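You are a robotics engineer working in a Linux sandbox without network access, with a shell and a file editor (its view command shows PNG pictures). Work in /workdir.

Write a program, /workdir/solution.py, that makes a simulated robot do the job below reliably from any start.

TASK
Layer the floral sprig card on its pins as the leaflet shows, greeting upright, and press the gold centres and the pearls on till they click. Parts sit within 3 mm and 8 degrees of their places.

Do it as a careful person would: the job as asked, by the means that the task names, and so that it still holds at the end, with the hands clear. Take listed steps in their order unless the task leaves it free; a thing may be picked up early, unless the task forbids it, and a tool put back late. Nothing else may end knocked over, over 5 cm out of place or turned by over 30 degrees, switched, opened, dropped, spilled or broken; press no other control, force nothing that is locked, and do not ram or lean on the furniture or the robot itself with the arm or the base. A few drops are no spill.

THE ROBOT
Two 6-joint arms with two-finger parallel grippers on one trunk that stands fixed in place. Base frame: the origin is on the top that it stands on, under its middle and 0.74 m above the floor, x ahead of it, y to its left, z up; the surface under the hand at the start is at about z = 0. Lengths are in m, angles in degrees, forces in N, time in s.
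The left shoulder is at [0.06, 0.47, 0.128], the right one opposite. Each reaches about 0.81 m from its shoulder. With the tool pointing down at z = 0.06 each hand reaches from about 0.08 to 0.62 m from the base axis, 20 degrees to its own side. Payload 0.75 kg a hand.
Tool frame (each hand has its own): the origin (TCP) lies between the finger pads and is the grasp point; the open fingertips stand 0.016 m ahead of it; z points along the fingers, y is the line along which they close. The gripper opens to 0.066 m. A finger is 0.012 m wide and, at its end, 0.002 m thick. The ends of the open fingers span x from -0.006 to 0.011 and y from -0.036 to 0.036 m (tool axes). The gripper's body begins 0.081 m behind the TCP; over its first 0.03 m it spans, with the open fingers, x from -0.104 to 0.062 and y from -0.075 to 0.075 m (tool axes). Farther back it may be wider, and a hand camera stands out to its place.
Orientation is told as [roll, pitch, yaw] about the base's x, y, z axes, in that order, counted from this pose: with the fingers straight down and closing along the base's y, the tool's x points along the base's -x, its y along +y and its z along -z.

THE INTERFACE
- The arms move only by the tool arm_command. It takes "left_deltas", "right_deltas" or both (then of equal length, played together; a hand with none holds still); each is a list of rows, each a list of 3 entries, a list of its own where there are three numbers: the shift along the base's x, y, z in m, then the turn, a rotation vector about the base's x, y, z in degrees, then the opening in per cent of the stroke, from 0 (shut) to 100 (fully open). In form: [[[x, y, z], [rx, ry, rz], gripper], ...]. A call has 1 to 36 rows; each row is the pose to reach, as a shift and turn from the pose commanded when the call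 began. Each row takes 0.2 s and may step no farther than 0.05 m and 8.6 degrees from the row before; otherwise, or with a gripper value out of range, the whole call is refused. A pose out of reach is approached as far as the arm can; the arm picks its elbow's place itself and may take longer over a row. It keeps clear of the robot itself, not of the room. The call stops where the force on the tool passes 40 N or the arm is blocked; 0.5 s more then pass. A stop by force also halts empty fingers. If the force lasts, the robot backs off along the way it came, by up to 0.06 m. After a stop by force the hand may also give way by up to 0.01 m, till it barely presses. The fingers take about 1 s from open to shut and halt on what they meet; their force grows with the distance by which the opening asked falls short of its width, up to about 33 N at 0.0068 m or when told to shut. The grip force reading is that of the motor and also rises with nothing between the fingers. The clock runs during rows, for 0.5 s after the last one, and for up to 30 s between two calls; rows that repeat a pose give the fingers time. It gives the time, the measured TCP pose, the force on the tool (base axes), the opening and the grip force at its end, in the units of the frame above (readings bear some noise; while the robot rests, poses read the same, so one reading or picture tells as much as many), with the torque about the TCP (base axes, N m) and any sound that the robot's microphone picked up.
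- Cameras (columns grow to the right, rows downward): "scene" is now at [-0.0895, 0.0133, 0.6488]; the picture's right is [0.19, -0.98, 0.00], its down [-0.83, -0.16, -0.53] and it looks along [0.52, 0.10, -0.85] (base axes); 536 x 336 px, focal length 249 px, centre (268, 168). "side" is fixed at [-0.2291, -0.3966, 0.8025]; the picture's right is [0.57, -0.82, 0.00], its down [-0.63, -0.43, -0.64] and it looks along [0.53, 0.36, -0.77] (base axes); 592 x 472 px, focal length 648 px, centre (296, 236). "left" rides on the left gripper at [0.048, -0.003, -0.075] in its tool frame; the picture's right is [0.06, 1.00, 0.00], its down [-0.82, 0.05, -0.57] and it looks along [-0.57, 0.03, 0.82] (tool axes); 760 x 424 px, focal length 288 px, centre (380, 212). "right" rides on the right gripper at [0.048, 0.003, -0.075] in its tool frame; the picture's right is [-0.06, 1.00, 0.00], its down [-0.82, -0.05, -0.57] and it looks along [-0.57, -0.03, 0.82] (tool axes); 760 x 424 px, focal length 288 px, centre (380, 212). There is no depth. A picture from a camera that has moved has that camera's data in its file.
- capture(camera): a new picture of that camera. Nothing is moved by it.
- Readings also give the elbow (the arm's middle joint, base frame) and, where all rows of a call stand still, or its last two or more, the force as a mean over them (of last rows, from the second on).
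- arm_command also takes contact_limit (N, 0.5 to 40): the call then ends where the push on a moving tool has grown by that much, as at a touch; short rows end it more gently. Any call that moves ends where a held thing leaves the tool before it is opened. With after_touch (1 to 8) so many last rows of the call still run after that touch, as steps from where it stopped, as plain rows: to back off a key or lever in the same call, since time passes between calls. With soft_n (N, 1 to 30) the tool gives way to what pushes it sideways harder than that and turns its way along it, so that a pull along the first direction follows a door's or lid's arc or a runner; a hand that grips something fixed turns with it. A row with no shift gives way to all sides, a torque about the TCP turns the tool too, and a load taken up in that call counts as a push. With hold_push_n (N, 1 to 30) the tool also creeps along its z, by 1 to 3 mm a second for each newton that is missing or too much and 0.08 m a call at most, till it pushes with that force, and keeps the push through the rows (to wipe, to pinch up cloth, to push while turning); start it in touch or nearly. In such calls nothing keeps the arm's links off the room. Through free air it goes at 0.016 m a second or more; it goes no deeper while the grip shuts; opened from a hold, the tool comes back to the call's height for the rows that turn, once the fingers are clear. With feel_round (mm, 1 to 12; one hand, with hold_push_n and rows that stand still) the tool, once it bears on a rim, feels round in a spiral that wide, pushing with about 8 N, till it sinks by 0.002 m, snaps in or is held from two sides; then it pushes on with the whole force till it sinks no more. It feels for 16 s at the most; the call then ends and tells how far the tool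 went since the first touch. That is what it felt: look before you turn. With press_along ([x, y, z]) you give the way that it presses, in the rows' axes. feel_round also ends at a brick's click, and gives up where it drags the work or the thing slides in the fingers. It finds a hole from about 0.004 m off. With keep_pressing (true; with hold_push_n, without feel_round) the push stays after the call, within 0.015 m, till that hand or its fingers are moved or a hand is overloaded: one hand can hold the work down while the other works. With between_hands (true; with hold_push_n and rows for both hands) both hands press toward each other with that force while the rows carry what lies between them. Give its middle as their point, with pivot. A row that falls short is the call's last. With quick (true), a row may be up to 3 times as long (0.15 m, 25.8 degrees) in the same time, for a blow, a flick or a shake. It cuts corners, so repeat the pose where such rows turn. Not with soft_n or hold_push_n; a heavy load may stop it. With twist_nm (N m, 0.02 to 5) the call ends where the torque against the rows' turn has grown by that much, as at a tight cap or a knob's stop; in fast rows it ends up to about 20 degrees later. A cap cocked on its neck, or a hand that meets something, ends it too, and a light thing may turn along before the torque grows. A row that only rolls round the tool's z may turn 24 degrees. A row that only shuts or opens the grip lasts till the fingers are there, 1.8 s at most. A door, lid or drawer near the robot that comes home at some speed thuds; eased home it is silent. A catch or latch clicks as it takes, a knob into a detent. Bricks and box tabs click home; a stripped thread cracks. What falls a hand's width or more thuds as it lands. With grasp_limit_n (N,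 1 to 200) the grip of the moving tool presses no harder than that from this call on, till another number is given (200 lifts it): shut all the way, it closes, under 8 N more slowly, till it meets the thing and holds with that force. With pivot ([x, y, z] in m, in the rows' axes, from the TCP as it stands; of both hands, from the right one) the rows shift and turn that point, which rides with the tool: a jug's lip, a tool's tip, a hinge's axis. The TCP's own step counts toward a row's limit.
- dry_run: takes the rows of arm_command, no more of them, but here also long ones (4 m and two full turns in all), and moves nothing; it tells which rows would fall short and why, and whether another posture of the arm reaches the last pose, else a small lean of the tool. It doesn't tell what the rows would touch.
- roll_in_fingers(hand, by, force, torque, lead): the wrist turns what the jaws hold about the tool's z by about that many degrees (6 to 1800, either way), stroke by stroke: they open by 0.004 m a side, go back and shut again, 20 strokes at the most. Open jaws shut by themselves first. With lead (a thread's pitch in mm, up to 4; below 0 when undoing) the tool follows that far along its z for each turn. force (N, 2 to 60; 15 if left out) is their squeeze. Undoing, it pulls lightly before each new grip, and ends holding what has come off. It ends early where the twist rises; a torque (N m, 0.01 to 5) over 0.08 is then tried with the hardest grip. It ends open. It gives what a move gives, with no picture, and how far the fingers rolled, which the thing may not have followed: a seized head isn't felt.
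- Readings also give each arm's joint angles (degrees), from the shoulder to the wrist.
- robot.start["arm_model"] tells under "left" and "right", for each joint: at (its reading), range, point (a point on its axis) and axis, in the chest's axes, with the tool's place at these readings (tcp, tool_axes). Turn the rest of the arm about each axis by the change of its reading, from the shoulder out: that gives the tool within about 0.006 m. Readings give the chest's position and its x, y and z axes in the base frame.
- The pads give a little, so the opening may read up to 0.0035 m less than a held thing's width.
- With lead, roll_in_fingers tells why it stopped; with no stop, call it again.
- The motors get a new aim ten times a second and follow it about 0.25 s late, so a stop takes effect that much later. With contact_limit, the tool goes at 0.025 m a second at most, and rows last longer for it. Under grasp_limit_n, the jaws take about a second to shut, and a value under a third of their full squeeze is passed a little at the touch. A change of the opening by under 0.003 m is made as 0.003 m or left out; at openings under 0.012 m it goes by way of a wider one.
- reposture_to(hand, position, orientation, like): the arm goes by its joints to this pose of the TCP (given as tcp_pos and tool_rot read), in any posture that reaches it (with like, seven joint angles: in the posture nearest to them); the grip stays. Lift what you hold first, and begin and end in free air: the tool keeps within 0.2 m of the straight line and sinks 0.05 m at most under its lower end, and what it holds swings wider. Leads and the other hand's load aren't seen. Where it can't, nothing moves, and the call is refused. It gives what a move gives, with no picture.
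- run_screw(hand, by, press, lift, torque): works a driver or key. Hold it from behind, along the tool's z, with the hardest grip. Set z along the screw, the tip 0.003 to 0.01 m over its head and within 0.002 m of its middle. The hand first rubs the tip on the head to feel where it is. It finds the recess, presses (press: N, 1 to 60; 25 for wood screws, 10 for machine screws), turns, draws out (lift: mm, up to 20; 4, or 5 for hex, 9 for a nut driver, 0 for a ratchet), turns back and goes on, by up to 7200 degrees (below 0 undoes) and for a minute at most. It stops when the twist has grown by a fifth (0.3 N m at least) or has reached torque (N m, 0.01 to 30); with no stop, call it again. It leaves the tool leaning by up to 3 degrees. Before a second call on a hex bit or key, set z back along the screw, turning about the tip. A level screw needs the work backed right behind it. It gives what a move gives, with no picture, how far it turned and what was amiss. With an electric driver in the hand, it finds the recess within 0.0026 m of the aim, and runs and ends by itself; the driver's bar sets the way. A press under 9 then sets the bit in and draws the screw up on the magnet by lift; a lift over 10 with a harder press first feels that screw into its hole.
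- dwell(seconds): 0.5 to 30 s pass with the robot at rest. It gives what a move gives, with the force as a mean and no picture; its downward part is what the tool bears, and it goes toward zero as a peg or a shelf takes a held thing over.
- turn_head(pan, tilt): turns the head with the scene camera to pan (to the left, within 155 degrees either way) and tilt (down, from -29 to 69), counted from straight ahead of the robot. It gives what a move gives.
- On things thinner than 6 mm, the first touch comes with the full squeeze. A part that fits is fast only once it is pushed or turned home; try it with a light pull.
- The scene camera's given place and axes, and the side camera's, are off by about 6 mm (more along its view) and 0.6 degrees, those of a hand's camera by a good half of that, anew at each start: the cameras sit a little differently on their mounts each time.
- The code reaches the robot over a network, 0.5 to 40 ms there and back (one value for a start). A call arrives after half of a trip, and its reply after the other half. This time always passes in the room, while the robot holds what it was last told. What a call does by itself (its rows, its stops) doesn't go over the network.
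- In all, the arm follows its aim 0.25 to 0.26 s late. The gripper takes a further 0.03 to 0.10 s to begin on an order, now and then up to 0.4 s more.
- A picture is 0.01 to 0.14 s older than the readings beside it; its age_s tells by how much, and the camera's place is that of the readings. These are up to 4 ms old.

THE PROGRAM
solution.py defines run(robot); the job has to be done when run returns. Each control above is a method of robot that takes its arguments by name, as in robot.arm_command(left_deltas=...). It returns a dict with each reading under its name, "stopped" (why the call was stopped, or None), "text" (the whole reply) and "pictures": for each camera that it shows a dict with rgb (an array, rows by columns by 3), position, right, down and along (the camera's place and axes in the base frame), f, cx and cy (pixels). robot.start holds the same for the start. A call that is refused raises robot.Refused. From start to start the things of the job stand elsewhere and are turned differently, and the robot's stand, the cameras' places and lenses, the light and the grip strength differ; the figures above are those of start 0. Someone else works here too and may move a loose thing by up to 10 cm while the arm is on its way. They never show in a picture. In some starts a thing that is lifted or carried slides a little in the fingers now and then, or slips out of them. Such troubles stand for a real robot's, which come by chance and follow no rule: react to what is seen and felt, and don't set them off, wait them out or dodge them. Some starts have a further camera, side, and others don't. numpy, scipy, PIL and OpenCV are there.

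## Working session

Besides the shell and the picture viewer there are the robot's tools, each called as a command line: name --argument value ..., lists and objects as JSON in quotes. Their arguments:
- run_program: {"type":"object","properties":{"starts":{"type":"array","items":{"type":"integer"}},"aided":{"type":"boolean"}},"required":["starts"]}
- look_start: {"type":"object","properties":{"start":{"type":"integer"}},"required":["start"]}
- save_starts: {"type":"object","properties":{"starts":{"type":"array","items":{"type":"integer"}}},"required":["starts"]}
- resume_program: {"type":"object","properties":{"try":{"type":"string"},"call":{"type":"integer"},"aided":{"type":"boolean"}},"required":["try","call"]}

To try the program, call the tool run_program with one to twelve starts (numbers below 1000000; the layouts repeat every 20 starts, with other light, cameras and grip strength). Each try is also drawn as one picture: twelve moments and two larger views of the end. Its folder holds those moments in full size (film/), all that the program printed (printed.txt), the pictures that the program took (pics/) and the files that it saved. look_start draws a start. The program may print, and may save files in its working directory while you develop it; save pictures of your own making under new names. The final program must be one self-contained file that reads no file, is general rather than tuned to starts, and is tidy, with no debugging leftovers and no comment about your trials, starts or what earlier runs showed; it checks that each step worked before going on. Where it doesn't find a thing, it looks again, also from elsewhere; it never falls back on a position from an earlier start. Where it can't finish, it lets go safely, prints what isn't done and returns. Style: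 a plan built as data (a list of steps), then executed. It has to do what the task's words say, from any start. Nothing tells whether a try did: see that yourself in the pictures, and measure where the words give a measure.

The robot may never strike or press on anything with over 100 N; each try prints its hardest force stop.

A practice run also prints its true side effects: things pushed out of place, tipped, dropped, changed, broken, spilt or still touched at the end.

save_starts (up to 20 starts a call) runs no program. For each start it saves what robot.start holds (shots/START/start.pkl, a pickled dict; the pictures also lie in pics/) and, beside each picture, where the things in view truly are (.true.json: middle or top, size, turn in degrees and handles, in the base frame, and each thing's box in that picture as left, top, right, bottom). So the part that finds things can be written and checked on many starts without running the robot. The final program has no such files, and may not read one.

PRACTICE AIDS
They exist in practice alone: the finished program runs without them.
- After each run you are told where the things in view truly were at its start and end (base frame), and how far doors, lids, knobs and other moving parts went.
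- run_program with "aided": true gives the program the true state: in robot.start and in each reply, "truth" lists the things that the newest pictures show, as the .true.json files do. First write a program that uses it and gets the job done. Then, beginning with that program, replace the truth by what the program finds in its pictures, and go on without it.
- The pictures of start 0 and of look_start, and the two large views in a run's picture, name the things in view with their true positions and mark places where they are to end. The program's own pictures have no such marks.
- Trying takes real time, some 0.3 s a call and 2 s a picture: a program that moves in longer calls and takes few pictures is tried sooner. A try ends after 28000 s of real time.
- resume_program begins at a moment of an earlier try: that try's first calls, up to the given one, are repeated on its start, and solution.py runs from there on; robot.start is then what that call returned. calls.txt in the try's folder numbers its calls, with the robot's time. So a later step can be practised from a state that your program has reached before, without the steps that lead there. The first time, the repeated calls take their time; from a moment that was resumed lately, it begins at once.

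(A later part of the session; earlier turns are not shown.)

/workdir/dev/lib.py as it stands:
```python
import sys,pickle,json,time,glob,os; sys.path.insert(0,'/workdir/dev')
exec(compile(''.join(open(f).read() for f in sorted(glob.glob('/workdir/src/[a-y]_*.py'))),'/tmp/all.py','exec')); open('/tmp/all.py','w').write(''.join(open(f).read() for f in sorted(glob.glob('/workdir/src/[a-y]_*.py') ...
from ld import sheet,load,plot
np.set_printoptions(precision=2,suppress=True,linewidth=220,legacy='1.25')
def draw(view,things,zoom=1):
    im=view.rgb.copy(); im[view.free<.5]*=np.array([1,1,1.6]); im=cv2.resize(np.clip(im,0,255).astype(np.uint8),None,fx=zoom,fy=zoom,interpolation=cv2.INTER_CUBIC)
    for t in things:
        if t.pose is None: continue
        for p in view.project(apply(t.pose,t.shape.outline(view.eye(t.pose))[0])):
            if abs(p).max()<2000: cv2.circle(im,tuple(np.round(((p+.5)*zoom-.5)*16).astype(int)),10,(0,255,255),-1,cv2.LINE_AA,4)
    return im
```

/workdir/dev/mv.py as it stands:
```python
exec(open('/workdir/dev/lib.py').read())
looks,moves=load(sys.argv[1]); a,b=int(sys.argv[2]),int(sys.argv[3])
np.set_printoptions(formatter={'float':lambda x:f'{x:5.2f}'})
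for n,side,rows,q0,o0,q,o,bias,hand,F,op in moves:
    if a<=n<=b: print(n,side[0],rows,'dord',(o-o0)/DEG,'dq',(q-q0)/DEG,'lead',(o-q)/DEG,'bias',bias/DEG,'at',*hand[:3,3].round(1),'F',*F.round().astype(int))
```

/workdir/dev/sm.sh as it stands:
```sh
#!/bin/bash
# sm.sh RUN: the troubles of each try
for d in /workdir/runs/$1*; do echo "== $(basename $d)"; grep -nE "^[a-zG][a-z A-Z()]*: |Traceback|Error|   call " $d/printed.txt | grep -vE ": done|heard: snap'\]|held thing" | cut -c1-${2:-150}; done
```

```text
truly, at the start (base frame, m): inked panel middle [0.198, 0.22, 0.024], turned -90.0 degrees; sprig stem middle [0.325, 0.223, 0.023], turned -90.0 degrees; leaf pair middle [0.343, -0.305, 0.022], turned -90.0 degrees; large pink blossom middle [0.255, -0.227, 0.026], turned -90.0 degrees; small pink blossom middle [0.167, -0.156, 0.025], turned -90.0 degrees; leaf pair middle [0.255, -0.305, 0.022], turned -90.0 degrees; large orange blossom middle [0.167, -0.227, 0.026], turned -90.0 degrees; small orange blossom middle [0.343, -0.156, 0.025], turned -90.0 degrees; leaf pair middle [0.167, -0.305, 0.022], turned -90.0 degrees; large yellow blossom middle [0.343, -0.227, 0.026], turned -90.0 degrees; small yellow blossom middle [0.255, -0.156, 0.025], turned -90.0 degrees; greeting banner middle [0.366, -0.01, 0.025], turned -90.0 degrees; gold flower centre middle [0.373, 0.109, 0.016], turned 24.0 degrees; gold flower centre middle [0.31, 0.04, 0.016], turned -90.0 degrees; gold flower centre middle [0.386, -0.205, 0.016], turned -161.0 degrees; white pearl middle [0.379, -0.102, 0.015], turned 106.0 degrees
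truly, at the end (base frame, m): inked panel middle [0.207, -0.011, 0.015], turned -90.0 degrees; sprig stem middle [0.208, -0.01, 0.018], turned -90.0 degrees; leaf pair middle [0.212, 0.032, 0.02], turned -162.0 degrees; large pink blossom middle [0.212, 0.031, 0.026], turned -91.0 degrees; small pink blossom middle [0.212, 0.032, 0.029], turned -125.0 degrees; leaf pair middle [0.228, -0.013, 0.02], turned 172.0 degrees; large orange blossom middle [0.229, -0.014, 0.026], turned -73.0 degrees; small orange blossom middle [0.228, -0.014, 0.029], turned -108.0 degrees; leaf pair middle [0.215, -0.057, 0.02], turned -26.0 degrees; large yellow blossom middle [0.216, -0.058, 0.026], turned -55.0 degrees; small yellow blossom middle [0.216, -0.057, 0.029], turned 53.0 degrees; greeting banner middle [0.165, -0.011, 0.019], turned -90.0 degrees; gold flower centre middle [0.228, -0.013, 0.036], turned 46.0 degrees; gold flower centre middle [0.215, -0.057, 0.036], turned -126.0 degrees; gold flower centre middle [0.212, 0.032, 0.036], turned 64.0 degrees; white pearl middle [0.165, 0.03, 0.027], turned 110.0 degrees
 -0.] to [134.5  88.6   9. ] [ 0.   0.  -2.9]
  look 164 call 678 r at [133.  88.  19.] innov [ 0.16  0.02 -0.05] hits 184 / 241
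  settle True xy [1.8 0.8] z [-4.6  0.7] rot [ 0.   0.3 -0.3] F [ 3. -3.  1.]
  squeezed (20, 5.300000000000001) opening 11.0 pinch 18.1
  settle True xy [0.  1.3 0.1] z [8.  5.6 1.4] rot [-0.2 -0.3 -0.1] F [-6.  6. -4.]
  look 165 call 685 r at [133.  88.  40.] innov [-0.2  0.1 -0.1] hits 279 / 349 grip [0.16 0.06 4.96] is [132.69  87.51  35.04] [-4.6  6.3 -2.7] 33 36
  look 166 call 687 r at [ 39. -41.  41.] innov [-0.54  0.12 -0.02] hits 437 / 506 grip [0.27 0.07 4.9 ] is [ 39.48 -41.62  36.2 ] [ -0.2  -0.9 -39.9] 28 38
  settle True xy [0.4 0.6 0.4 0.9 0.6] z [-4.2 -1.6  1.9 -2.   0.3] rot [ 0.8  0.6 -0.5] F [10. -2.  1.]
  look 167 call 692 r at [ 40. -42.  37.] innov [0.26 0.07 0.09] hits 425 / 477 grip [0.31 0.08 4.84] is [ 40.64 -42.04  31.85] [ -0.5  -2.3 -38.9] 32 38
  settle True xy [0.9 0.7 0.3] z [ 0.  -0.9 -1.1] rot [ 1.3 -0.3 -0.3] F [-4.  1. -2.]
  look 168 call 695 r at [ 39. -42.  38.] innov [-0.17 -0.06 -0.08] hits 444 / 518 grip [0.38 0.09 4.84] is [ 39.44 -41.88  32.83] [ -1.6  -1.5 -38.9] 32 36
  settle True xy [0.5 1.6 0.3] z [-0.8 -0.5 -0.9] rot [ 0.1 -0.1 -0.4] F [ 3.  1. -4.]
  look 169 call 698 r at [ 40. -41.  38.] innov [0.34 0.22 0.07] hits 448 / 524 grip [0.43 0.09 4.75] is [ 39.93 -41.45  33.  ] [ -0.3   0.  -39.2] 26 36
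  settle True xy [0.2] z [-1.] rot [ 0.4  0.5 -0.8] F [ 3.  1. -4.]
  look 170 call 700 r at [ 41. -42.  29.] innov [0.23 0.13 0.13] hits 398 / 447 grip [0.49 0.09 4.6 ] is [ 41.29 -41.89  24.4 ] [  1.1  -2.3 -38.8] 32 36
  look 171 call 702 r at [ 41. -42.  28.] innov [-0.17 -0.12 -0.22] hits 397 / 440 grip [0.59 0.07 4.29] is [ 41.37 -41.95  23.87] [  2.3  -2.7 -38.6] 32 35
  settle True xy [0.  1.1 0.9] z [6.  3.4 0.9] rot [-0.  -0.1 -0.1] F [-7.  1. -4.]
  look 172 call 709 r at [ 39. -41.  46.] innov [-0.07  0.22  0.11] hits 675 / 786
  settle True xy [1.3 0.5] z [-9.9  0.5] rot [ 0.4  1.3 -0.1] F [ 2. -1.  1.]
  push 8 [ 40.1  -40.99  33.94] [0.  0.1 0.4] [-0.1  0.1 14.6] False
   call 714 ['heard: snap']
  push 16 [ 40.05 -41.01  33.01] [0.4 0.  0.5] [-5.89  0.63 21.  ] True
  push 0 [ 39.85 -41.21  33.31] [ 0.  0. -0.] [ 2.58 -0.76 -1.8 ] True
  settle True xy [0.  0.6 0.7] z [6.  3.6 0. ] rot [-0.1 -0.5  0. ] F [-6.  1. -6.]
PLACED pearl 1 [0.  0.3 1.2] 0.1 truth [([-40.0, -43.0, 27.0], 200.0, 0, [0.021, 0.033])]
pearl (right pin): done
calls 719 pics 176 real 1523 cpu 44

start 35: the program ran to its end; ended at 857 s after 683 calls; force stops 0; side effects: none; picture: runs/028_start35/film.png
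truly, at the start (base frame, m): inked panel middle [0.248, 0.27, 0.024], turned -90.0 degrees; sprig stem middle [0.375, 0.273, 0.023], turned -90.0 degrees; leaf pair middle [0.393, -0.255, 0.022], turned -90.0 degrees; large pink blossom middle [0.305, -0.177, 0.026], turned -90.0 degrees; small pink blossom middle [0.217, -0.106, 0.025], turned -90.0 degrees; leaf pair middle [0.305, -0.255, 0.022], turned -90.0 degrees; large orange blossom middle [0.217, -0.177, 0.026], turned -90.0 degrees; small orange blossom middle [0.393, -0.106, 0.025], turned -90.0 degrees; leaf pair middle [0.217, -0.255, 0.022], turned -90.0 degrees; large yellow blossom middle [0.393, -0.177, 0.026], turned -90.0 degrees; small yellow blossom middle [0.305, -0.106, 0.025], turned -90.0 degrees; greeting banner middle [0.416, 0.04, 0.025], turned -90.0 degrees; gold flower centre middle [0.434, 0.134, 0.016], turned -90.0 degrees; gold flower centre middle [0.36, 0.09, 0.016], turned -90.0 degrees; gold flower centre middle [0.36, 0.04, 0.016], turned -90.0 degrees; white pearl middle [0.437, -0.01, 0.015], turned -139.0 degrees
truly, at the end (base frame, m): inked panel middle [0.257, 0.04, 0.015], turned -90.0 degrees; sprig stem middle [0.258, 0.041, 0.018], turned -90.0 degrees; leaf pair middle [0.262, 0.083, 0.02], turned 19.0 degrees; large pink blossom middle [0.263, 0.082, 0.026], turned -91.0 degrees; small pink blossom middle [0.263, 0.082, 0.029], turned -55.0 degrees; leaf pair middle [0.278, 0.038, 0.02], turned -8.0 degrees; large orange blossom middle [0.279, 0.037, 0.026], turned -71.0 degrees; small orange blossom middle [0.279, 0.037, 0.029], turned -35.0 degrees; leaf pair middle [0.265, -0.006, 0.02], turned -25.0 degrees; large yellow blossom middle [0.266, -0.007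, 0.026], turned -55.0 degrees; small yellow blossom middle [0.266, -0.007, 0.029], turned -88.0 degrees; greeting banner middle [0.215, 0.04, 0.019], turned -90.0 degrees; gold flower centre middle [0.262, 0.083, 0.036], turned -53.0 degrees; gold flower centre middle [0.278, 0.038, 0.036], turned -142.0 degrees; gold flower centre middle [0.265, -0.006, 0.036], turned -125.0 degrees; white pearl middle [0.215, 0.081, 0.027], turned -76.0 degrees
 2 right at [ 80.5 127.8   9. ] yaw -43 lean 0 width 11.8
   examine pearl 2 True 68 68 moved [ 0.6 -0.3 -0. ] to [ 81.1 127.5   9. ] [ 0.   0.  -2.9]
  look 153 call 640 r at [ 82. 130.  47.] innov [ 0.5  -0.35 -0.07] hits 301 / 383
   examine pearl 2 True 68 68 moved [ 0. -0.  0.] to [ 81.1 127.5   9. ] [ 0.   0.  -2.9]
  look 154 call 642 r at [ 80. 128.  18.] innov [0.12 0.08 0.37] hits 156 / 179
  settle False xy [1.6 0.4 1.6 0.3 0.9] z [-3.6  2.5 -0.7 -1.4 -1.4] rot [0.3 0.3 0.2] F [ 3. -2.  3.]
  squeezed (20, 5.300000000000001) opening 10.6 pinch 16.7
  settle True xy [0.  1.4 0.9] z [ 8.   4.3 -1.1] rot [ 0.  -0.3  0.1] F [-7.  5. -2.]
  look 155 call 652 r at [ 80. 128.  46.] innov [ 0.    0.14 -0.22] hits 250 / 336 grip [ 0.46 -0.05  8.54] is [ 80.75 127.37  37.71] [-0.6  0.9 -3. ] 29 39
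  look 156 call 654 r at [ 40. -40.  46.] innov [0.18 0.19 0.13] hits 572 / 679 grip [0.17 0.02 8.47] is [ 40.36 -39.62  37.19] [-0.7  0.  20.2] 28 37
  settle True xy [2.1 1.6 0.9 0.1] z [-5.2  0.5  0.5  0.5] rot [ 0.9 -0.6 -0.2] F [-12.   4.  -1.]
  look 157 call 658 r at [ 40. -42.  40.] innov [ 0.03 -0.06  0.04] hits 530 / 635 grip [0.13 0.04 8.45] is [ 39.97 -41.66  31.56] [-0.1  1.1 20.2] 28 37
  settle True xy [0.1] z [-0.] rot [ 0.6 -0.5 -0.2] F [-12.   4.  -1.]
  look 158 call 660 r at [ 41. -42.  35.] innov [0.05 0.02 0.01] hits 525 / 615 grip [0.09 0.07 8.34] is [ 40.95 -42.07  26.37] [ 0.1 -1.1 20.2] 31 37
  look 159 call 662 r at [ 41. -42.  33.] innov [-0.12  0.1   0.28] hits 523 / 616 grip [0.18 0.07 8.27] is [ 41.27 -42.24  25.15] [-0.2 -2.3 20.2] 32 37
  look 160 call 664 r at [ 41. -42.  30.] innov [-0.26  0.13 -0.26] hits 513 / 595 grip [-0.02 -0.02  7.97] is [ 41.   -41.99  22.42] [-2.1 -2.3 20.2] 33 35
  settle True xy [0.  1.6] z [6. 1.] rot [ 0.  -0.5  0. ] F [-14.   4.  -2.]
  look 161 call 670 r at [ 40. -43.  44.] innov [-0.15  0.08 -0.12] hits 808 / 965
  settle True xy [0.8 1.2 0.9 0.6 0.2] z [-7.9  1.2  1.3  1.6  1.2] rot [ 0.5  1.  -0. ] F [-10.   4.  -5.]
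  push 8 [ 40.5  -41.98  34.22] [-0.2  0.1  0.1] [-5.46  2.02 15.4 ] False
   call 678 ['heard: snap']
  push 16 [ 41.   -42.05  33.31] [-0.1  0.1  0.1] [ 3.46 -1.88 18.5 ] True
  push 0 [ 40.98 -41.98  33.61] [-0.1  0.   0. ] [ 0.1  0.1 -0.1] True
  settle True xy [0.  0.6 0.6] z [6. 3. 1.] rot [-0.2 -0.2  0. ] F [-11.   4.  -5.]
PLACED pearl 2 [-0.5 -0.2  1.5] 2.8 truth [([-41.0, -43.0, 27.0], 14.0, 0, [0.021, 0.033])]
pearl (right pin): done
calls 683 pics 165 real 1470 cpu 49

start 36: the program ran to its end; ended at 828 s after 666 calls; force stops 0; side effects: none; picture: runs/028_start36/film.png
truly, at the start (base frame, m): inked panel middle [0.198, 0.22, 0.024], turned -90.0 degrees; sprig stem middle [0.325, 0.223, 0.023], turned -90.0 degrees; leaf pair middle [0.343, -0.305, 0.022], turned -90.0 degrees; large pink blossom middle [0.255, -0.227, 0.026], turned -90.0 degrees; small pink blossom middle [0.167, -0.156, 0.025], turned -90.0 degrees; leaf pair middle [0.255, -0.305, 0.022], turned -90.0 degrees; large orange blossom middle [0.167, -0.227, 0.026], turned -90.0 degrees; small orange blossom middle [0.343, -0.156, 0.025], turned -90.0 degrees; leaf pair middle [0.167, -0.305, 0.022], turned -90.0 degrees; large yellow blossom middle [0.343, -0.227, 0.026], turned -90.0 degrees; small yellow blossom middle [0.255, -0.156, 0.025], turned -90.0 degrees; greeting banner middle [0.366, -0.01, 0.025], turned -90.0 degrees; gold flower centre middle [0.31, 0.09, 0.016], turned -90.0 degrees; gold flower centre middle [0.366, -0.097, 0.016], turned -68.0 degrees; gold flower centre middle [0.33, -0.065, 0.016], turned 107.0 degrees; white pearl middle [0.362, 0.055, 0.015], turned 96.0 degrees
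truly, at the end (base frame, m): inked panel middle [0.207, -0.009, 0.015], turned -90.0 degrees; sprig stem middle [0.208, -0.009, 0.018], turned -90.0 degrees; leaf pair middle [0.212, 0.033, 0.02], turned -161.0 degrees; large pink blossom middle [0.213, 0.032, 0.026], turned -89.0 degrees; small pink blossom middle [0.213, 0.032, 0.029], turned -55.0 degrees; leaf pair middle [0.228, -0.012, 0.02], turned 172.0 degrees; large orange blossom middle [0.229, -0.013, 0.026], turned -72.0 degrees; small orange blossom middle [0.228, -0.013, 0.029], turned -108.0 degrees; leaf pair middle [0.215, -0.056, 0.02], turned -25.0 degrees; large yellow blossom middle [0.216, -0.057, 0.026], turned -56.0 degrees; small yellow blossom middle [0.215, -0.057, 0.029], turned -90.0 degrees; greeting banner middle [0.165, -0.01, 0.019], turned -90.0 degrees; gold flower centre middle [0.215, -0.056, 0.036], turned -128.0 degrees; gold flower centre middle [0.213, 0.033, 0.036], turned -86.0 degrees; gold flower centre middle [0.229, -0.012, 0.036], turned 143.0 degrees; white pearl middle [0.166, 0.031, 0.027], turned -53.0 degrees
 2 [0.5 0.3 1.9] 0.3 truth [([-40.0, -42.0, 29.0], 37.0, 0, [0.023, 0.035])]
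pearl (left pin): done
CHECKPOINT 621 step 16 clock 773.3
 grasp pearl 1 left at [-92.7 154.6   9. ] yaw -143 lean 0 width 11.8
  look 150 call 623 l at [-94. 156.  49.] innov [-1.43  0.47  0.9 ] hits 206 / 220
   examine pearl 1 True 65 68 moved [0. 0. 0.] to [-92.6 154.6   9. ] [ 0.   0.  -2.9]
  look 151 call 625 l at [-92. 154.  18.] innov [ 0.05  0.01 -0.14] hits 106 / 118
  settle True xy [0.9 0.7 0.5] z [-3.4  1.9 -0.7] rot [ 0.  -0.1 -0.1] F [12.  8. -3.]
  squeezed (20, 5.300000000000001) opening 11.2 pinch 16.2
  settle True xy [0.  1.3 1.4] z [8.  5.3 2.2] rot [ 0.1  0.1 -0. ] F [ 6.  6. -5.]
  look 152 call 633 l at [-93. 153.  42.] innov [0.04 0.03 0.1 ] hits 115 / 129 grip [-0.13 -0.09  6.51] is [-93.04 152.86  35.45] [ 0.  -0.  -2.9] 32 36
  look 153 call 635 l at [ 41. -42.  42.] innov [-0.01 -0.22  0.27] hits 536 / 668 grip [-0.07 -0.05  6.51] is [ 40.82 -42.21  35.12] [ -0.5   0.  -40.4] 34 35
  settle True xy [1.2 0.8 0.5] z [-3.1  1.3  0.3] rot [ 0.6 -0.7  0.5] F [15.  3. -3.]
  look 154 call 638 l at [ 42. -42.  38.] innov [-0.07 -0.15 -0.21] hits 534 / 650 grip [-0.06 -0.04  6.5 ] is [ 41.9  -42.47  31.51] [ -0.5  -0.3 -40.4] 33 36
  settle True xy [0.7 0.2 0.3 1.  1.3 0.3] z [ 0.  -1.6  1.5 -2.3  0.2  0.1] rot [ 0.6 -0.7  0.6] F [-2. -1.  0.]
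  look 155 call 645 l at [ 41. -42.  32.] innov [0.25 0.11 0.07] hits 500 / 594 grip [-0.1  -0.01  6.47] is [ 41.15 -42.    25.54] [ -0.3  -0.5 -40.5] 31 36
  look 156 call 647 l at [ 41. -42.  32.] innov [0.04 0.01 0.03] hits 490 / 593 grip [-0.1   0.01  6.38] is [ 41.08 -41.98  25.46] [ -0.3  -1.  -40.4] 29 36
  look 157 call 649 l at [ 41. -42.  30.] innov [-0.02  0.07  0.13] hits 478 / 578 grip [-0.12  0.02  6.05] is [ 41.02 -42.08  23.57] [ -2.5  -1.  -40.2] 29 36
  settle True xy [0.  0.5 1.1] z [6.  2.7 1.3] rot [-0. -0.  0.] F [ 9.  1. -4.]
  look 158 call 656 l at [ 40. -40.  43.] innov [0.26 0.05 0.47] hits 633 / 730
  settle True xy [2.4 0.8 0.5] z [-6.7  1.   0.5] rot [ 0.4 -0.6 -0.3] F [-3. -0. -0.]
   call 661 ['heard: snap']
  push 8 [ 41.9  -41.62  33.65] [ 0.1 -0.1  0. ] [ 8.68  2.46 15.1 ] True
  push 0 [ 41.57 -41.85  33.85] [-0.1  0.1  0.1] [ 4.79  1.83 -0.3 ] True
  settle True xy [0.  0.8 1.3] z [ 6.   2.9 -2.1] rot [-0.2  0.9  0. ] F [21.  4. -2.]
PLACED pearl 1 [ 0.3 -0.1  1.2] 0.2 truth [([-41.0, -42.0, 27.0], 37.0, 0, [0.021, 0.033])]
pearl (right pin): done
calls 666 pics 162 real 1438 cpu 42
```

```bash
cd /workdir; dev/sm.sh 028 130
```

```text
== 028_start22
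== 028_start23
268:centre (pink pin): it is not where it was
== 028_start24
== 028_start26
== 028_start29
402:pearl (right pin): it is not where it was
== 028_start30
107:leaves (orange pin): it sits askew
276:small orange (orange pin): it was not found
287:small orange (orange pin): it was not found
288:Gave up: small orange (orange pin) failed 3 times. Not done: small orange (orange pin), small yellow (yellow pin), centre (pin
== 028_start32
== 028_start34
419:pearl (right pin): it is not where it was
== 028_start35
== 028_start36
```

```bash
cd /workdir; grep -n "" runs/028_start30/printed.txt | sed -n '/large pink/,/small orange (orange pin): it was not/p' | grep -vE "settle" | cut -c1-200 | tail -75
```

```text
179: grasp large orange right at [215.6 -41.   21. ] yaw -18 lean 0 width 37.8
180:  look 72 call 270 r at [215. -40.  59.] innov [-0.22  0.27 -0.21] hits 944 / 1208
181:   examine large orange True 80 85 moved [-0.  0.  0.] to [215.6 -40.8  21. ] [-0.   0.  -0.1]
182:  look 73 call 272 r at [216. -39.  30.] innov [-0.38  0.03 -0.3 ] hits 554 / 757
184:   call 275 ['stopped in row 3 (right hand): the held thing left the tool; the commanded pose is now the measured one']
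185:  squeezed (12, 32.76805474312101) opening 32.3 pinch 2.0
187:  look 74 call 279 r at [218. -40.  53.] innov [-0.01  0.03 -0.06] hits 742 / 974 grip [-1.93  0.93  4.42] is [216.15 -40.18  48.96] [ 2.5  1.2 -0.1] 80 88
188:   examine pearl 2 True 72 72 moved [0.2 0.9 0. ] to [ 29.7 138.3   9. ] [ 0.   0.  -2.9]
189:  look 75 call 282 r at [ 5. 23. 45.] innov [0.17 0.5  0.08] hits 557 / 649 grip [-1.97  0.99  4.39] is [ 3.24 21.61 41.03] [-0.8  0.  17.9] 73 88
191:  look 76 call 289 r at [ 4. 22. 43.] innov [ 0.16 -0.04 -0.05] hits 560 / 638 grip [-1.96  1.01  4.4 ] is [ 1.78 20.87 38.47] [-0.6  0.9 17.8] 72 88
193:  look 77 call 296 r at [ 4. 23. 43.] innov [-0.22  0.18 -0.07] hits 573 / 640 grip [-1.99  1.03  4.39] is [ 2.01 21.49 38.51] [-0.3  1.1 17.4] 76 88
195:  look 78 call 303 r at [ 5. 22. 37.] innov [-0.05 -0.09  0.09] hits 558 / 641 grip [-2.09  1.04  4.4 ] is [ 2.58 20.81 33.08] [-0.8  1.1 17.2] 72 88
196:  look 79 call 305 r at [ 5. 22. 33.] innov [ 0.37  0.19 -0.27] hits 544 / 640 grip [-3.55  1.19  3.6 ] is [ 2.03 20.98 29.46] [ 0.2  9.3 17.3] 64 90
198:   examine large orange True 84 85 moved [ 0.4 -0.1 -0.5] to [ 2.4 20.9 21.4] [ 0.2  0.2 17.9]
199:  look 80 call 311 r at [ 8. 21. 61.] innov [-0.04 -0.04 -0.09] hits 788 / 956
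200:PLACED large orange [ 0.4 -0.1 -0.5] -0.1 truth [([4.0, 21.0, 26.0], 18.0, 0, [0.022, 0.031])]
201:large orange (orange pin): done
202:CHECKPOINT 311 step 7 clock 407.1
203: grasp large yellow right at [215.7 135.1  21. ] yaw -54 lean 0 width 33.2
204:  look 81 call 313 r at [215. 135.  59.] innov [-0.63  0.13 -0.5 ] hits 148 / 153
205:   examine large yellow True 61 65 moved [-0.  0. -0.] to [215.6 135.1  21. ] [ 0.   0.  -0.2]
206:  look 82 call 315 r at [215. 134.  27.] innov [ 0.18 -0.06 -0.13] hits 93 / 98
208:  squeezed (12, 28.2054510462226) opening 30.4 pinch 7.6
210:  look 83 call 323 r at [216. 133.  51.] innov [-0.23  0.21  0.13] hits 110 / 118 grip [ 0.09 -0.95  3.82] is [216.65 133.18  47.16] [1.3 1.7 0.8] 63 70
211:  look 84 call 325 r at [44.  7. 49.] innov [-0.56  0.58 -0.59] hits 481 / 577 grip [ 0.09 -1.01  3.86] is [44.98  8.37 45.38] [ 1.  -0.  35.7] 64 71
213:  look 85 call 327 r at [44.  7. 44.] innov [ 0.04 -0.16 -0.08] hits 456 / 549 grip [ 0.06 -1.04  3.88] is [45.03  8.19 39.66] [ 0.8 -0.1 35.8] 61 71
215:  look 86 call 329 r at [46.  7. 35.] innov [-0.    0.02  0.18] hits 461 / 566 grip [-0.08 -1.07  3.87] is [46.13  7.71 31.54] [ 0.2 -0.5 35.9] 54 71
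216:  look 87 call 331 r at [46.  7. 33.] innov [-0.05 -0.12 -0.18] hits 447 / 553 grip [-0.22 -1.08  3.94] is [46.09  7.73 29.31] [ 0.2 -0.3 36. ] 52 71
218:   examine large yellow True 63 65 moved [ 0.5 -0.4 -0.4] to [46.5  7.6 21.5] [-0.2 -0.4 34.8]
219:   examine centre 3 True 76 76 moved [-0.3  0.4  0. ] to [ 99.6 134.7   9. ] [-0.   0.  -2.9]
220:  look 88 call 338 r at [47.  6. 64.] innov [-0.02  0.18  0.19] hits 871 / 1019
221:PLACED large yellow [ 0.5 -0.4 -0.4] -1.2 truth [([48.0, 8.0, 26.0], 35.0, 0, [0.021, 0.031])]
222:large yellow (yellow pin): done
223:CHECKPOINT 338 step 8 clock 434.6
224: grasp small pink right at [144.6 -40.7  21. ] yaw -18 lean 0 width 31.4
225:  look 89 call 340 r at [142. -39.  62.] innov [-0.34  0.08 -0.15] hits 933 / 1161
226:   examine small pink True 62 65 moved [-0.  0.  0.] to [144.6 -40.6  21. ] [ 0.  0. -0.]
227:  look 90 call 342 r at [145. -39.  30.] innov [ 0.09 -0.   -0.22] hits 713 / 944
229:  squeezed (12, 27.889820408407722) opening 28.8 pinch 5.7
231:  look 91 call 350 r at [147. -41.  53.] innov [0.03 0.1  0.1 ] hits 723 / 921 grip [-1.17  0.84  3.86] is [145.46 -41.29  48.63] [1.6 3.3 0.3] 67 73
232:  look 92 call 352 r at [-43.   2.  47.] innov [-0.24  0.11  0.52] hits 687 / 776 grip [-1.26  0.88  4.  ] is [-43.4    3.76  42.49] [  -0.2    0.5 -107.7] 53 73
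234:  look 93 call 358 r at [-43.   4.  43.] innov [ 0.09 -0.25 -0.31] hits 677 / 765 grip [-1.29  0.88  4.09] is [-43.08   5.06  38.99] [   0.1    1.4 -107.8] 52 74
236:  look 94 call 365 r at [-43.   4.  43.] innov [0.01 0.08 0.1 ] hits 678 / 773 grip [-1.31  0.88  4.14] is [-42.81   5.53  38.74] [   0.     1.8 -107.7] 53 74
238:  look 95 call 368 r at [-44.   4.  37.] innov [-0.02 -0.01  0.12] hits 663 / 750 grip [-1.46  0.93  4.33] is [-43.62   5.18  32.77] [   0.1    1.3 -108.1] 56 74
239:  look 96 call 370 r at [-43.   3.  35.] innov [0.02 0.11 0.13] hits 657 / 751 grip [-1.66  0.97  4.51] is [-43.04   5.11  30.44] [   0.5    2.  -107.9] 55 74
241:   examine small pink True 55 65 moved [-0.1 -0.3 -0.6] to [-43.1   4.7  25. ] [   0.4    0.1 -108.6]
242:  look 97 call 375 r at [-44.   3.  64.] innov [-0.1   0.12 -0.13] hits 975 / 1129
243:PLACED small pink [-0.1 -0.3 -0.6] -0.6 truth [([-43.0, 3.0, 29.0], 252.0, 0, [0.025, 0.034])]
244:small pink (pink pin): done
245:CHECKPOINT 375 step 9 clock 478.6
246: grasp small orange right at [144.5 135.4  21. ] yaw -54 lean 0 width 27.2
247:  look 98 call 377 r at [142. 136.  62.] innov [-0.21  0.42 -0.15] hits 309 / 334
248:   examine small orange True 64 65 moved [0. 0. 0.] to [144.7 135.5  21. ] [0. 0. 0.]
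249:  look 99 call 379 r at [144. 137.  31.] innov [-0.15 -0.03  0.33] hits 114 / 123
251:  squeezed (12, 23.73445956722316) opening 25.2 pinch 7.3
253:  look 100 call 386 r at [144. 135.  51.] innov [ 0.24 -0.16 -0.25] hits 192 / 215 grip [ 0.39 -0.75  4.52] is [144.49 134.9   46.1 ] [ 1.   1.3 -0.1] 66 76
254:  look 101 call 388 r at [ 0. 21. 49.] innov [0.07 0.1  0.08] hits 651 / 707 grip [ 2.15 -0.85  5.56] is [-0.98 19.35 43.04] [  1.8   1.8 -87.6] 56 75
256:  look 102 call 390 r at [ 3. 24. 45.] innov [-0.01  0.07 -0.18] hits 634 / 687 grip [ 2.31 -0.85  5.38] is [ 1.14 21.93 40.17] [ -0.9  -0.1 -89.9] 58 75
258:  look 103 call 397 r at [ 2. 23. 46.] innov [-0.04 -0.05 -0.08] hits 633 / 687 grip [ 2.34 -0.84  5.33] is [-0.02 20.85 40.86] [ -1.5  -0.5 -90.8] 57 75
260:  look 104 call 400 r at [ 3. 24. 46.] innov [ 0.17 -0.19  0.1 ] hits 635 / 692 grip [ 2.39 -0.85  5.29] is [ 1.17 21.25 41.42] [ -1.3  -0.3 -90. ] 58 75
261:   call 405 ['stopped in row 3 (right hand): the held thing left the tool; the commanded pose is now the measured one']
262:small orange (orange pin): the right arm was stopped: stopped in row 3 (right hand): the held thing left the tool; the commanded pose is now the measured one
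263:  TROUBLE truth [([2.0, 19.0, 47.0], 270.0, 3, [0.041, 0.052])]
264:CHECKPOINT 405 step 9 clock 521.7
265:  look 105 call 406 r at [ 4. 23. 44.] innov [-0.08 -0.08  0.01] hits 500 / 672 grip [ 2.39 -0.85  5.29] is [ 2.11 21.03 38.94] [ -0.8  -0.5 -90.5] 18 70
267:CHECKPOINT 412 step 9 clock 527.6
268:  look 106 call 416 r at [  4.  22. 130.] innov [0.01 0.64 0.68] hits 707 / 883
269:   examine small yellow True 65 65 moved [-0.8  0.4 -0. ] to [144.4  47.7  21. ] [0.  0.  0.2]
270:  look 107 call 418 r at [171.  45. 130.] innov [ 0.05 -0.24 -0.01] hits 726 / 987
271:  look 108 call 423 l at [-171.   42.  129.] innov [-0.92  0.44 -0.89] hits 556 / 924
272:  look 109 call 428 r at [170. -46. 128.] innov [-0.61  0.08  0.09] hits 390 / 480
273:  look 110 call 433 l at [-169.  -45.  129.] innov [-0.46  0.22 -0.41] hits 447 / 624
274:  look 111 call 437 r at [172. 134. 128.] innov [-0.26  0.5  -0.71] hits 255 / 258
275:  look 112 call 440 l at [-170.  135.  129.] innov [0.1  0.22 0.36] hits 253 / 268
276:small orange (orange pin): it was not found
```

```bash
cd /workdir; python3 dev/show.py 028_start30 100 101 104 105 raw=1 crop=230,150,530,424 z=2 cols=2; python3 dev/mv.py 028_start30 386 414 | cut -c1-220
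```

```text
387 r 28 dord [20.13  9.87 -12.96  1.85  4.09 109.26] dq [20.01  8.32 -13.56  1.96  4.37 109.04] lead [ 0.13 -0.28 -0.22  0.07  0.00  0.30] bias [-0.02 -1.17 -0.45  0.18 -0.10  0.04] at 0.3 21.3 48.4 F -2 1 5
389 r 5 dord [-1.58 -2.87  2.84  2.59 -3.10 -0.20] dq [-1.40 -1.12  2.73  2.50 -2.99  0.08] lead [-0.05 -2.03 -0.10  0.15 -0.11  0.02] bias [-0.02 -1.15 -0.47  0.18 -0.10  0.07] at 3.0 24.1 45.5 F -12 7 0
391 r 5 dord [ 0.01  0.53 -0.23  0.14  0.08  0.02] dq [ 0.01 -0.09  0.23  0.15 -0.33  0.04] lead [-0.05 -1.40 -0.56  0.14  0.29 -0.00] bias [ 0.00 -1.16 -0.45  0.17 -0.11  0.07] at 2.6 23.7 45.0 F -9 5 -1
392 r 5 dord [ 0.01  0.00  0.00 -0.02 -0.13  0.04] dq [-0.01  0.00 -0.10  0.09  0.04  0.07] lead [-0.03 -1.41 -0.46  0.03  0.12 -0.03] bias [ 0.00 -1.16 -0.45  0.16  0.05  0.07] at 2.1 23.7 45.5 F -9 4 -1
393 r 5 dord [ 0.00  0.00  0.00 -0.03  0.17  0.07] dq [ 0.01 -0.05  0.00 -0.08  0.38  0.24] lead [-0.04 -1.36 -0.46  0.08 -0.10 -0.19] bias [ 0.00 -1.16 -0.45  0.11  0.08  0.07] at 3.4 23.2 45.9 F 4 -2 -4
394 r 5 dord [ 0.00  0.00  0.00 -0.03 -0.05  0.24] dq [ 0.02 -0.02 -0.12 -0.19 -0.22  0.10] lead [-0.06 -1.34 -0.34  0.24  0.07 -0.06] bias [ 0.00 -1.16 -0.45  0.09  0.01  0.07] at 2.4 24.4 46.6 F -2 1 -1
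395 r 5 dord [ 0.01  1.17  0.00  0.02  0.14  0.10] dq [-0.00  0.51 -0.07  0.08  0.40  0.12] lead [-0.04 -0.68 -0.27  0.17 -0.19 -0.08] bias [ 0.00 -1.16 -0.45  0.15  0.03  0.07] at 3.9 23.3 42.5 F 4 -1 2
396 r 5 dord [ 0.00 -1.61 -0.06  0.00 -0.01  0.12] dq [ 0.01 -0.49  0.18  0.28 -0.50  0.05] lead [-0.05 -1.79 -0.51 -0.11  0.31 -0.01] bias [ 0.00 -1.23 -0.45  0.16 -0.05  0.07] at 1.9 23.1 46.0 F -13 7 -3
398 r 5 dord [ 0.01  0.32  0.00 -0.04 -0.04  0.05] dq [ 0.01  0.01 -0.06 -0.49  0.26  0.18] lead [-0.05 -1.49 -0.46  0.33  0.01 -0.14] bias [ 0.00 -1.19 -0.45  0.16  0.09  0.07] at 3.3 24.2 46.0 F -4 2 -3
399 r 5 dord [ 0.01  0.01  0.00  0.07  0.00 -0.72] dq [-0.03 -0.01 -0.04  0.24  0.02 -0.70] lead [-0.02 -1.46 -0.42  0.16 -0.01 -0.16] bias [ 0.00 -1.19 -0.45  0.23  0.06  0.07] at 2.9 23.7 46.4 F 4 -1 -3
401 r 5 dord [ 0.00  1.15  0.00 -0.00 -0.01  0.15] dq [ 0.01  0.35 -0.14  0.04  0.09  0.07] lead [-0.03 -0.66 -0.27  0.12 -0.12 -0.07] bias [ 0.00 -1.19 -0.45  0.20  0.06  0.04] at 3.0 23.3 44.1 F 5 -2 0
402 r 5 dord [ 0.00 -0.29 -0.06 -0.05  0.06  0.07] dq [ 0.03 -0.05  0.09  0.04 -0.20  0.21] lead [-0.06 -0.91 -0.42  0.03  0.14 -0.22] bias [ 0.00 -1.23 -0.45  0.17 -0.01  0.04] at 2.5 23.1 44.1 F -1 0 -1
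403 r 5 dord [ 0.01 -0.05  0.00 -0.13 -0.05  0.21] dq [ 0.01 -0.03  0.04 -0.04 -0.09 -0.07] lead [-0.06 -0.92 -0.46 -0.06  0.18  0.07] bias [ 0.00 -1.23 -0.45  0.11  0.05  0.04] at 2.4 23.2 44.2 F 1 0 -1
404 r 5 dord [ 0.01 -0.03  0.00 -0.10  0.00  0.00] dq [-0.01  0.04 -0.01 -0.30  0.09  0.19] lead [-0.03 -1.00 -0.45  0.14  0.09 -0.11] bias [ 0.00 -1.23 -0.45  0.04  0.10  0.04] at 3.3 24.1 43.8 F -5 2 2
407 r 3 dord [ 0.00 -0.99 -0.32  0.10  0.26  0.14] dq [ 0.02 -0.05 -0.14  0.04  0.28  0.02] lead [-0.01 -0.91 -0.19 -0.07 -0.30 -0.03] bias [ 0.00 -1.23 -0.45  0.08  0.10  0.04] at 4.0 22.9 45.1 F 2 -1 -5
408 r 2 dord [ 0.00 -1.40 -0.14  0.04  0.28  0.02] dq [-0.01 -0.90 -0.39 -0.02  0.40  0.02] lead [ 0.00 -1.41  0.06 -0.00 -0.42 -0.02] bias [ 0.00 -1.23 -0.45  0.08  0.10  0.04] at 2.5 23.8 55.0 F -3 1 -6
409 r 2 dord [ 0.00  1.24 -0.39  0.00  1.16  0.02] dq [ 0.04 -0.17  0.06 -0.01  0.33  0.05] lead [-0.03  0.01 -0.39  0.01  0.41 -0.05] bias [ 0.00 -1.13 -0.45  0.08  0.10  0.04] at 3.5 22.9 56.1 F 2 -1 -2
410 r 2 dord [ 0.00  0.04  0.00  0.00 -0.19  0.05] dq [-0.00  0.03 -0.32 -0.01  0.51  0.03] lead [-0.03  0.01 -0.07  0.02 -0.30 -0.03] bias [ 0.00 -1.03 -0.45  0.08  0.10  0.04] at 3.8 22.7 57.4 F 3 -1 -2
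411 r 2 dord [ 0.00  0.18 -0.26  0.00  0.27  0.03] dq [ 0.01  0.01 -0.04 -0.00  0.03  0.01] lead [-0.04  0.18 -0.29  0.02 -0.05 -0.01] bias [ 0.00 -0.96 -0.45  0.08  0.10  0.04] at 3.7 22.7 57.5 F 5 -3 1
412 r 2 dord [ 0.00  0.16 -0.04  0.00  0.03  0.01] dq [-0.04  0.02 -0.02  0.10 -0.04 -0.07] lead [-0.00  0.33 -0.31 -0.08  0.02  0.06] bias [ 0.00 -0.88 -0.45  0.08  0.10  0.04] at 3.5 22.8 57.5 F 9 -5 -1
414 r 36 dord [ 3.00 -0.72 -12.41 -5.33 14.41 -186.08] dq [ 2.94  0.68 -12.31 -5.41 14.60 -185.86] lead [ 0.02 -1.80 -0.43  0.10  0.11 -0.20] bias [ 0.00 -0.81 -0.45  0.08  0.10  0.04] at 3.3 22.3 113.7 F -13 7 -1
```

View /workdir/v/s.png

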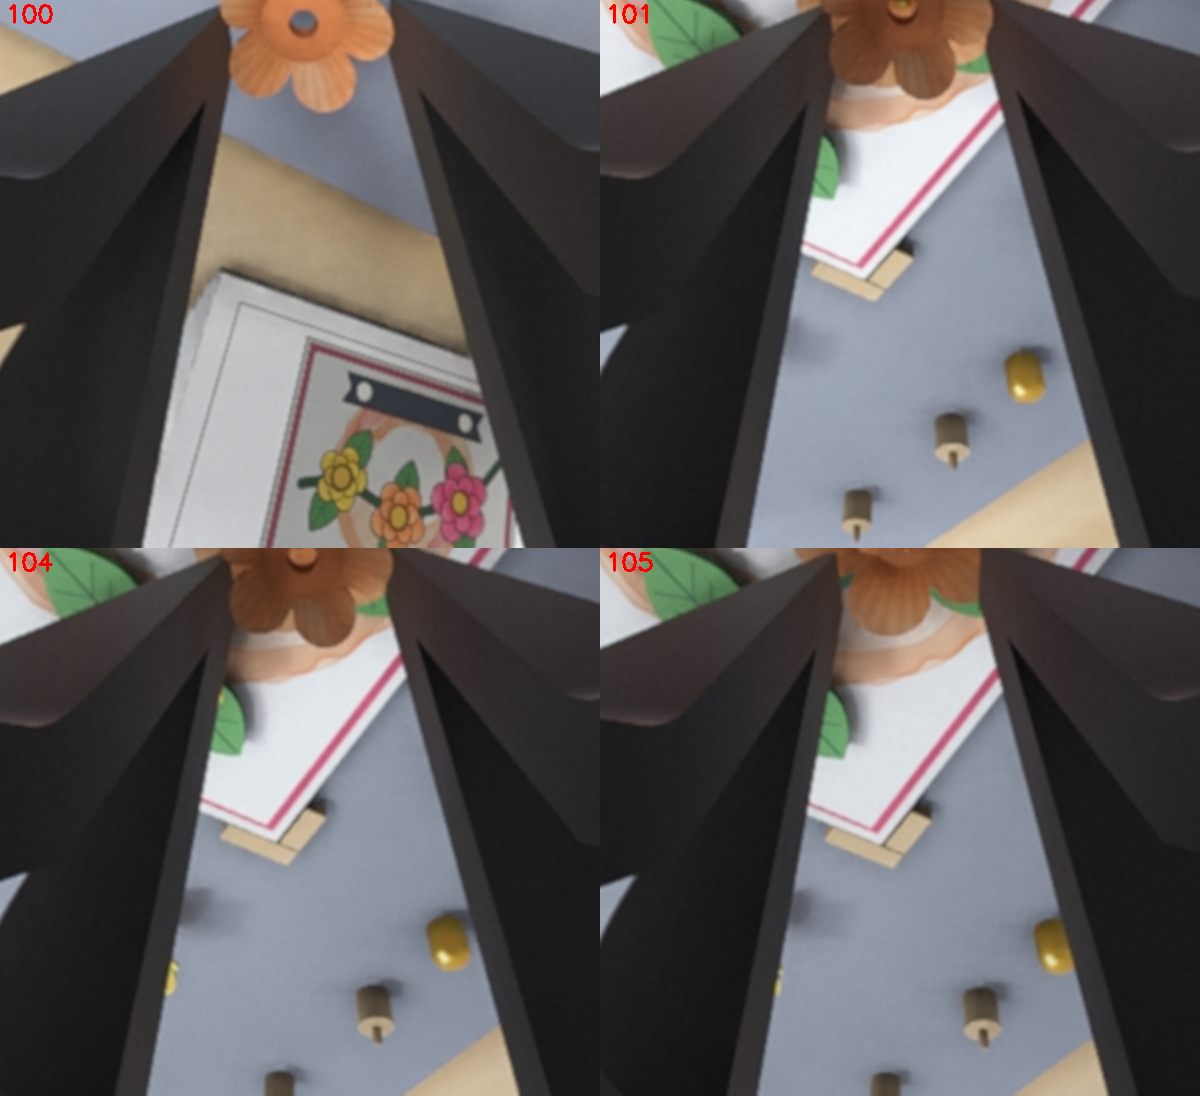

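```bash
cd /workdir; python3 dev/show.py 028_start30 104 105 106 113 raw=1 crop=280,40,480,200 z=3 cols=2
```

```text
(no output)
```

View /workdir/v/s.png

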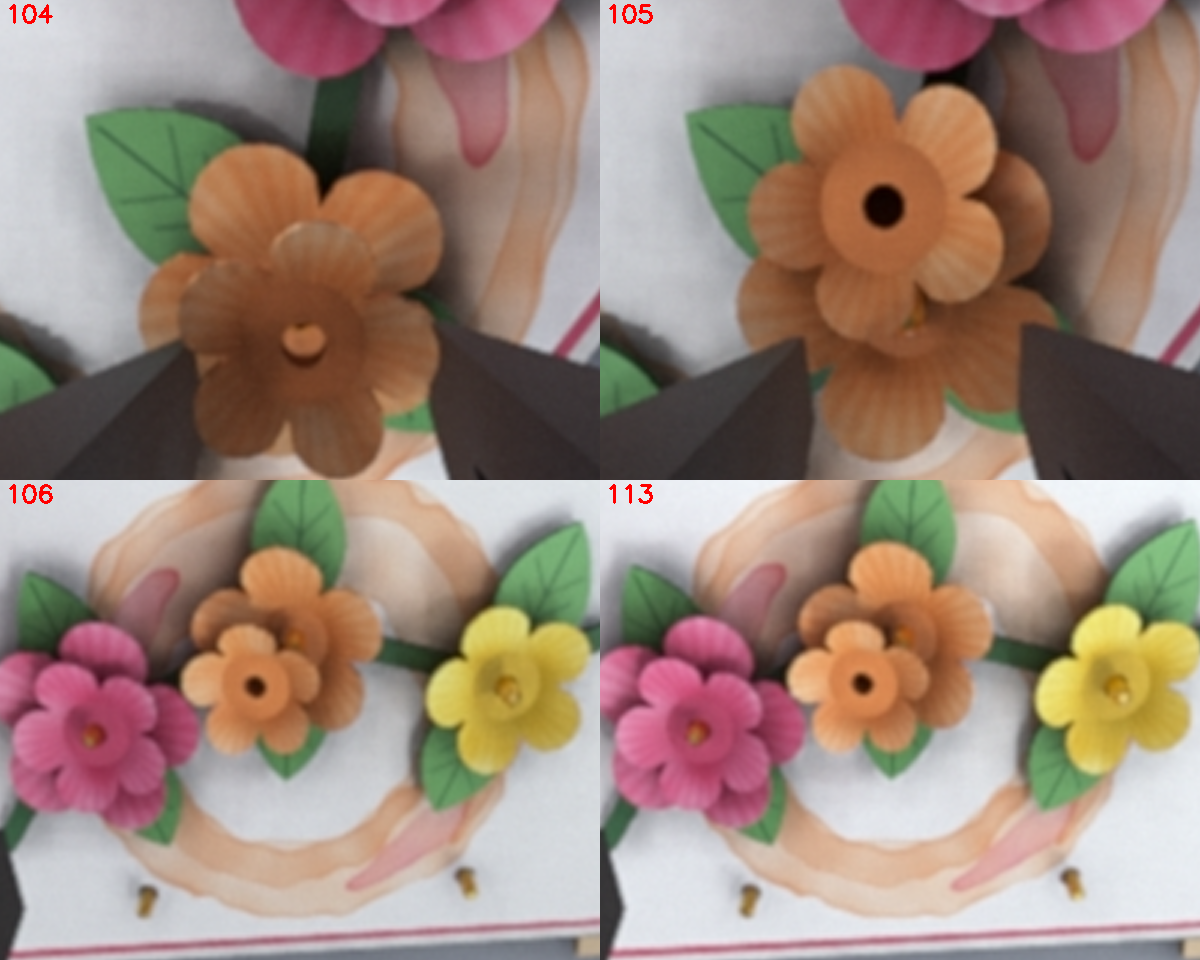

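```bash
cd /workdir; sed -n 85,125p runs/028_start30/printed.txt | cut -c1-210; ls runs/028_start30 | head -50; ls runs/028_start30/film
```

```text
leaves (pink pin): done
CHECKPOINT 133 step 3 clock 189.4
 grasp leaves 2 right at [292.9  47.1  21. ] yaw 0 lean 0 width 13.8
   examine large pink True 121 125 moved [2.  1.7 0. ] to [215.4  47.3  21. ] [ 0.  0. -0.]
   examine leaves 2 True 93 96 moved [1.1 0.2 0. ] to [294.   47.3  21. ] [-0.  0. -0.]
  look 36 call 135 r at [292.  48.  56.] innov [-0.82 -0.02  0.57] hits 790 / 967
   examine leaves 2 True 93 96 moved [ 0. -0.  0.] to [294.   47.3  21. ] [-0.  0. -0.]
  look 37 call 137 r at [294.  47.  24.] innov [-0.19 -0.21 -0.43] hits 280 / 305
  settle True xy [0.6 1.  0.5] z [-4.4  0.4  0.5] rot [ 0.5 -0.   0.3] F [-1.  0. -1.]
  squeezed (6, 9.35) opening 14.1 pinch 4.9
  settle True xy [0.  0.7 1.1] z [8.  5.7 1.8] rot [-0.7 -0.4  0. ] F [-4.  6. -4.]
   examine leaves 1 True 66 88 moved [-0.2 -1.4 -0. ] to [294.2 -41.3  21. ] [ 0.  -0.   0.2]
  look 38 call 145 r at [291.  47.  46.] innov [ 0.15 -0.    0.04] hits 555 / 625 grip [ 0.08  0.02 -2.2 ] is [291.02  46.56  47.86] [ 0.6  0.6 -0.3] 92 99
  look 39 call 147 r at [ 0. 20. 41.] innov [-0.28  0.52 -0.12] hits 451 / 497 grip [ 0.07  0.03 -2.24] is [ 0.42 19.86 43.  ] [ -0.1  -0.8 -97.9] 91 99
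  settle True xy [1.7 1.1 1.2 0.4] z [-3.   3.  -2.2  1.2] rot [0.6 1.  0. ] F [ 7. -3.  0.]
  look 40 call 151 r at [ 2. 22. 36.] innov [-0.01  0.16 -0.12] hits 443 / 491 grip [ 0.08  0.04 -2.28] is [ 1.55 21.46 38.77] [  0.7  -0.4 -98.1] 89 98
  settle True xy [0.3] z [-0.] rot [0.7 1.  0.1] F [ 7. -3.  0.]
  look 41 call 153 r at [ 2. 21. 29.] innov [ 0.21  0.07 -0.14] hits 439 / 490 grip [ 0.09  0.08 -2.45] is [ 1.93 20.64 31.4 ] [  0.3  -1.5 -92.7] 88 98
  look 42 call 155 r at [ 2. 21. 28.] innov [-0.24 -0.23  0.05] hits 433 / 489 grip [ 0.12  0.09 -2.42] is [ 1.9  20.59 30.24] [ -0.2  -1.5 -92.6] 85 98
  settle True xy [0.  0.3 0.1] z [6.  3.6 0.6] rot [-0.1 -0.2  0.1] F [-10.   5.  -4.]
   examine leaves 2 True 93 96 moved [-0.1 -0.5  0.2] to [ 1.9 20.5 19.6] [ -0.3  -1.6 -92.6]
  look 43 call 161 r at [ 3. 20. 58.] innov [ 0.14  0.19 -0.01] hits 662 / 739
leaves (orange pin): it sits askew
  TROUBLE truth [([-43.0, 4.0, 20.0], -72.0, 0, [0.019, 0.022]), ([2.0, 20.0, 20.0], 268.0, 0, [0.019, 0.022]), ([295.0, -41.0, 22.0], 0.0, 0, [0.021, 0.024])]
CHECKPOINT 161 step 3 clock 224.9
CHECKPOINT 161 step 3 clock 224.9
 grasp leaves 2 left at [ 1.9 20.5 19.6] yaw -93 lean 0 width 13.8
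  look 44 call 164 l at [ 2. 21. 53.] innov [-0.12  0.99  0.07] hits 722 / 779
   examine leaves 2 True 93 96 moved [ 0.  -0.   0.1] to [ 2.  20.4 19.8] [ -0.7  -1.2 -92.4]
  look 45 call 166 l at [ 2. 22. 21.] innov [-0.27 -0.02 -0.02] hits 594 / 661
  settle True xy [1.3 0.9] z [-3.3 -0.7] rot [ 0.4  0.3 -0.1] F [-12.  -5.   2.]
  squeezed (6, 9.35) opening 13.9 pinch 6.9
  settle True xy [0.  0.4 0.4 1.  1.9 0.5 1.4] z [19.8 19.3 15.7 13.  12.   7.2  1.4] rot [-0.6  1.4 -0. ] F [17.  9. -3.]
  look 46 call 177 l at [ 2. 19. 57.] innov [-0.44 -0.44 -0.04] hits 504 / 554 grip [-1.2   0.02 -0.22] is [ 2.23 20.69 57.25] [ -0.   -0.2 -90.1] 95 100
  look 47 call 179 l at [ 2. 20. 43.] innov [-0.14 -0.17 -0.09] hits 472 / 521 grip [-1.23  0.02 -0.15] is [ 1.75 21.61 42.99] [  0.2   0.3 -98. ] 96 100
  settle True xy [1.1 0.4 0.4] z [-3.   2.   1.2] rot [ 0.1 -0.3  0. ] F [11.  6. -5.]
  look 48 call 182 l at [ 2. 20. 38.] innov [-0.05 -0.02 -0.22] hits 484 / 531 grip [-1.23  0.02 -0.17] is [ 2.66 21.71 38.59] [  0.3   0.1 -98. ] 95 100
  settle True xy [0.4 0.3] z [-0.  -0.4] rot [0.1 0.1 0. ] F [12.  5.  1.]
  look 49 call 185 l at [ 2. 20. 32.] innov [0.03 0.03 0.46] hits 471 / 530 grip [-1.21  0.03 -0.28] is [ 2.07 20.79 32.73] [  0.   -0.5 -98. ] 92 100
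  look 50 call 187 l at [ 1. 19. 29.] innov [-0.17 -0.05  0.14] hits 459 / 521 grip [-1.2   0.04 -0.4 ] is [ 1.51 20.53 29.63] [  0.5  -1.  -98. ] 90 100
  settle True xy [0.  2.5 0.5] z [ 6.  -0.2 -0.1] rot [-0.1  0.4 -0. ] F [13.  6. -1.]
calls.txt
ck_133.pkl
ck_161.pkl
ck_193.pkl
ck_237.pkl
ck_268.pkl
ck_29.pkl
ck_311.pkl
ck_338.pkl
ck_375.pkl
ck_405.pkl
ck_412.pkl
ck_440.pkl
ck_69.pkl
ck_99.pkl
data.pkl
film
film.png
pics
printed.txt
solution.py
00_0s.png
01_31s.png
02_57s.png
03_92s.png
04_124s.png
05_173s.png
06_218s.png
07_303s.png
08_380s.png
09_527s.png
10_625s.png
11_697s.png
```

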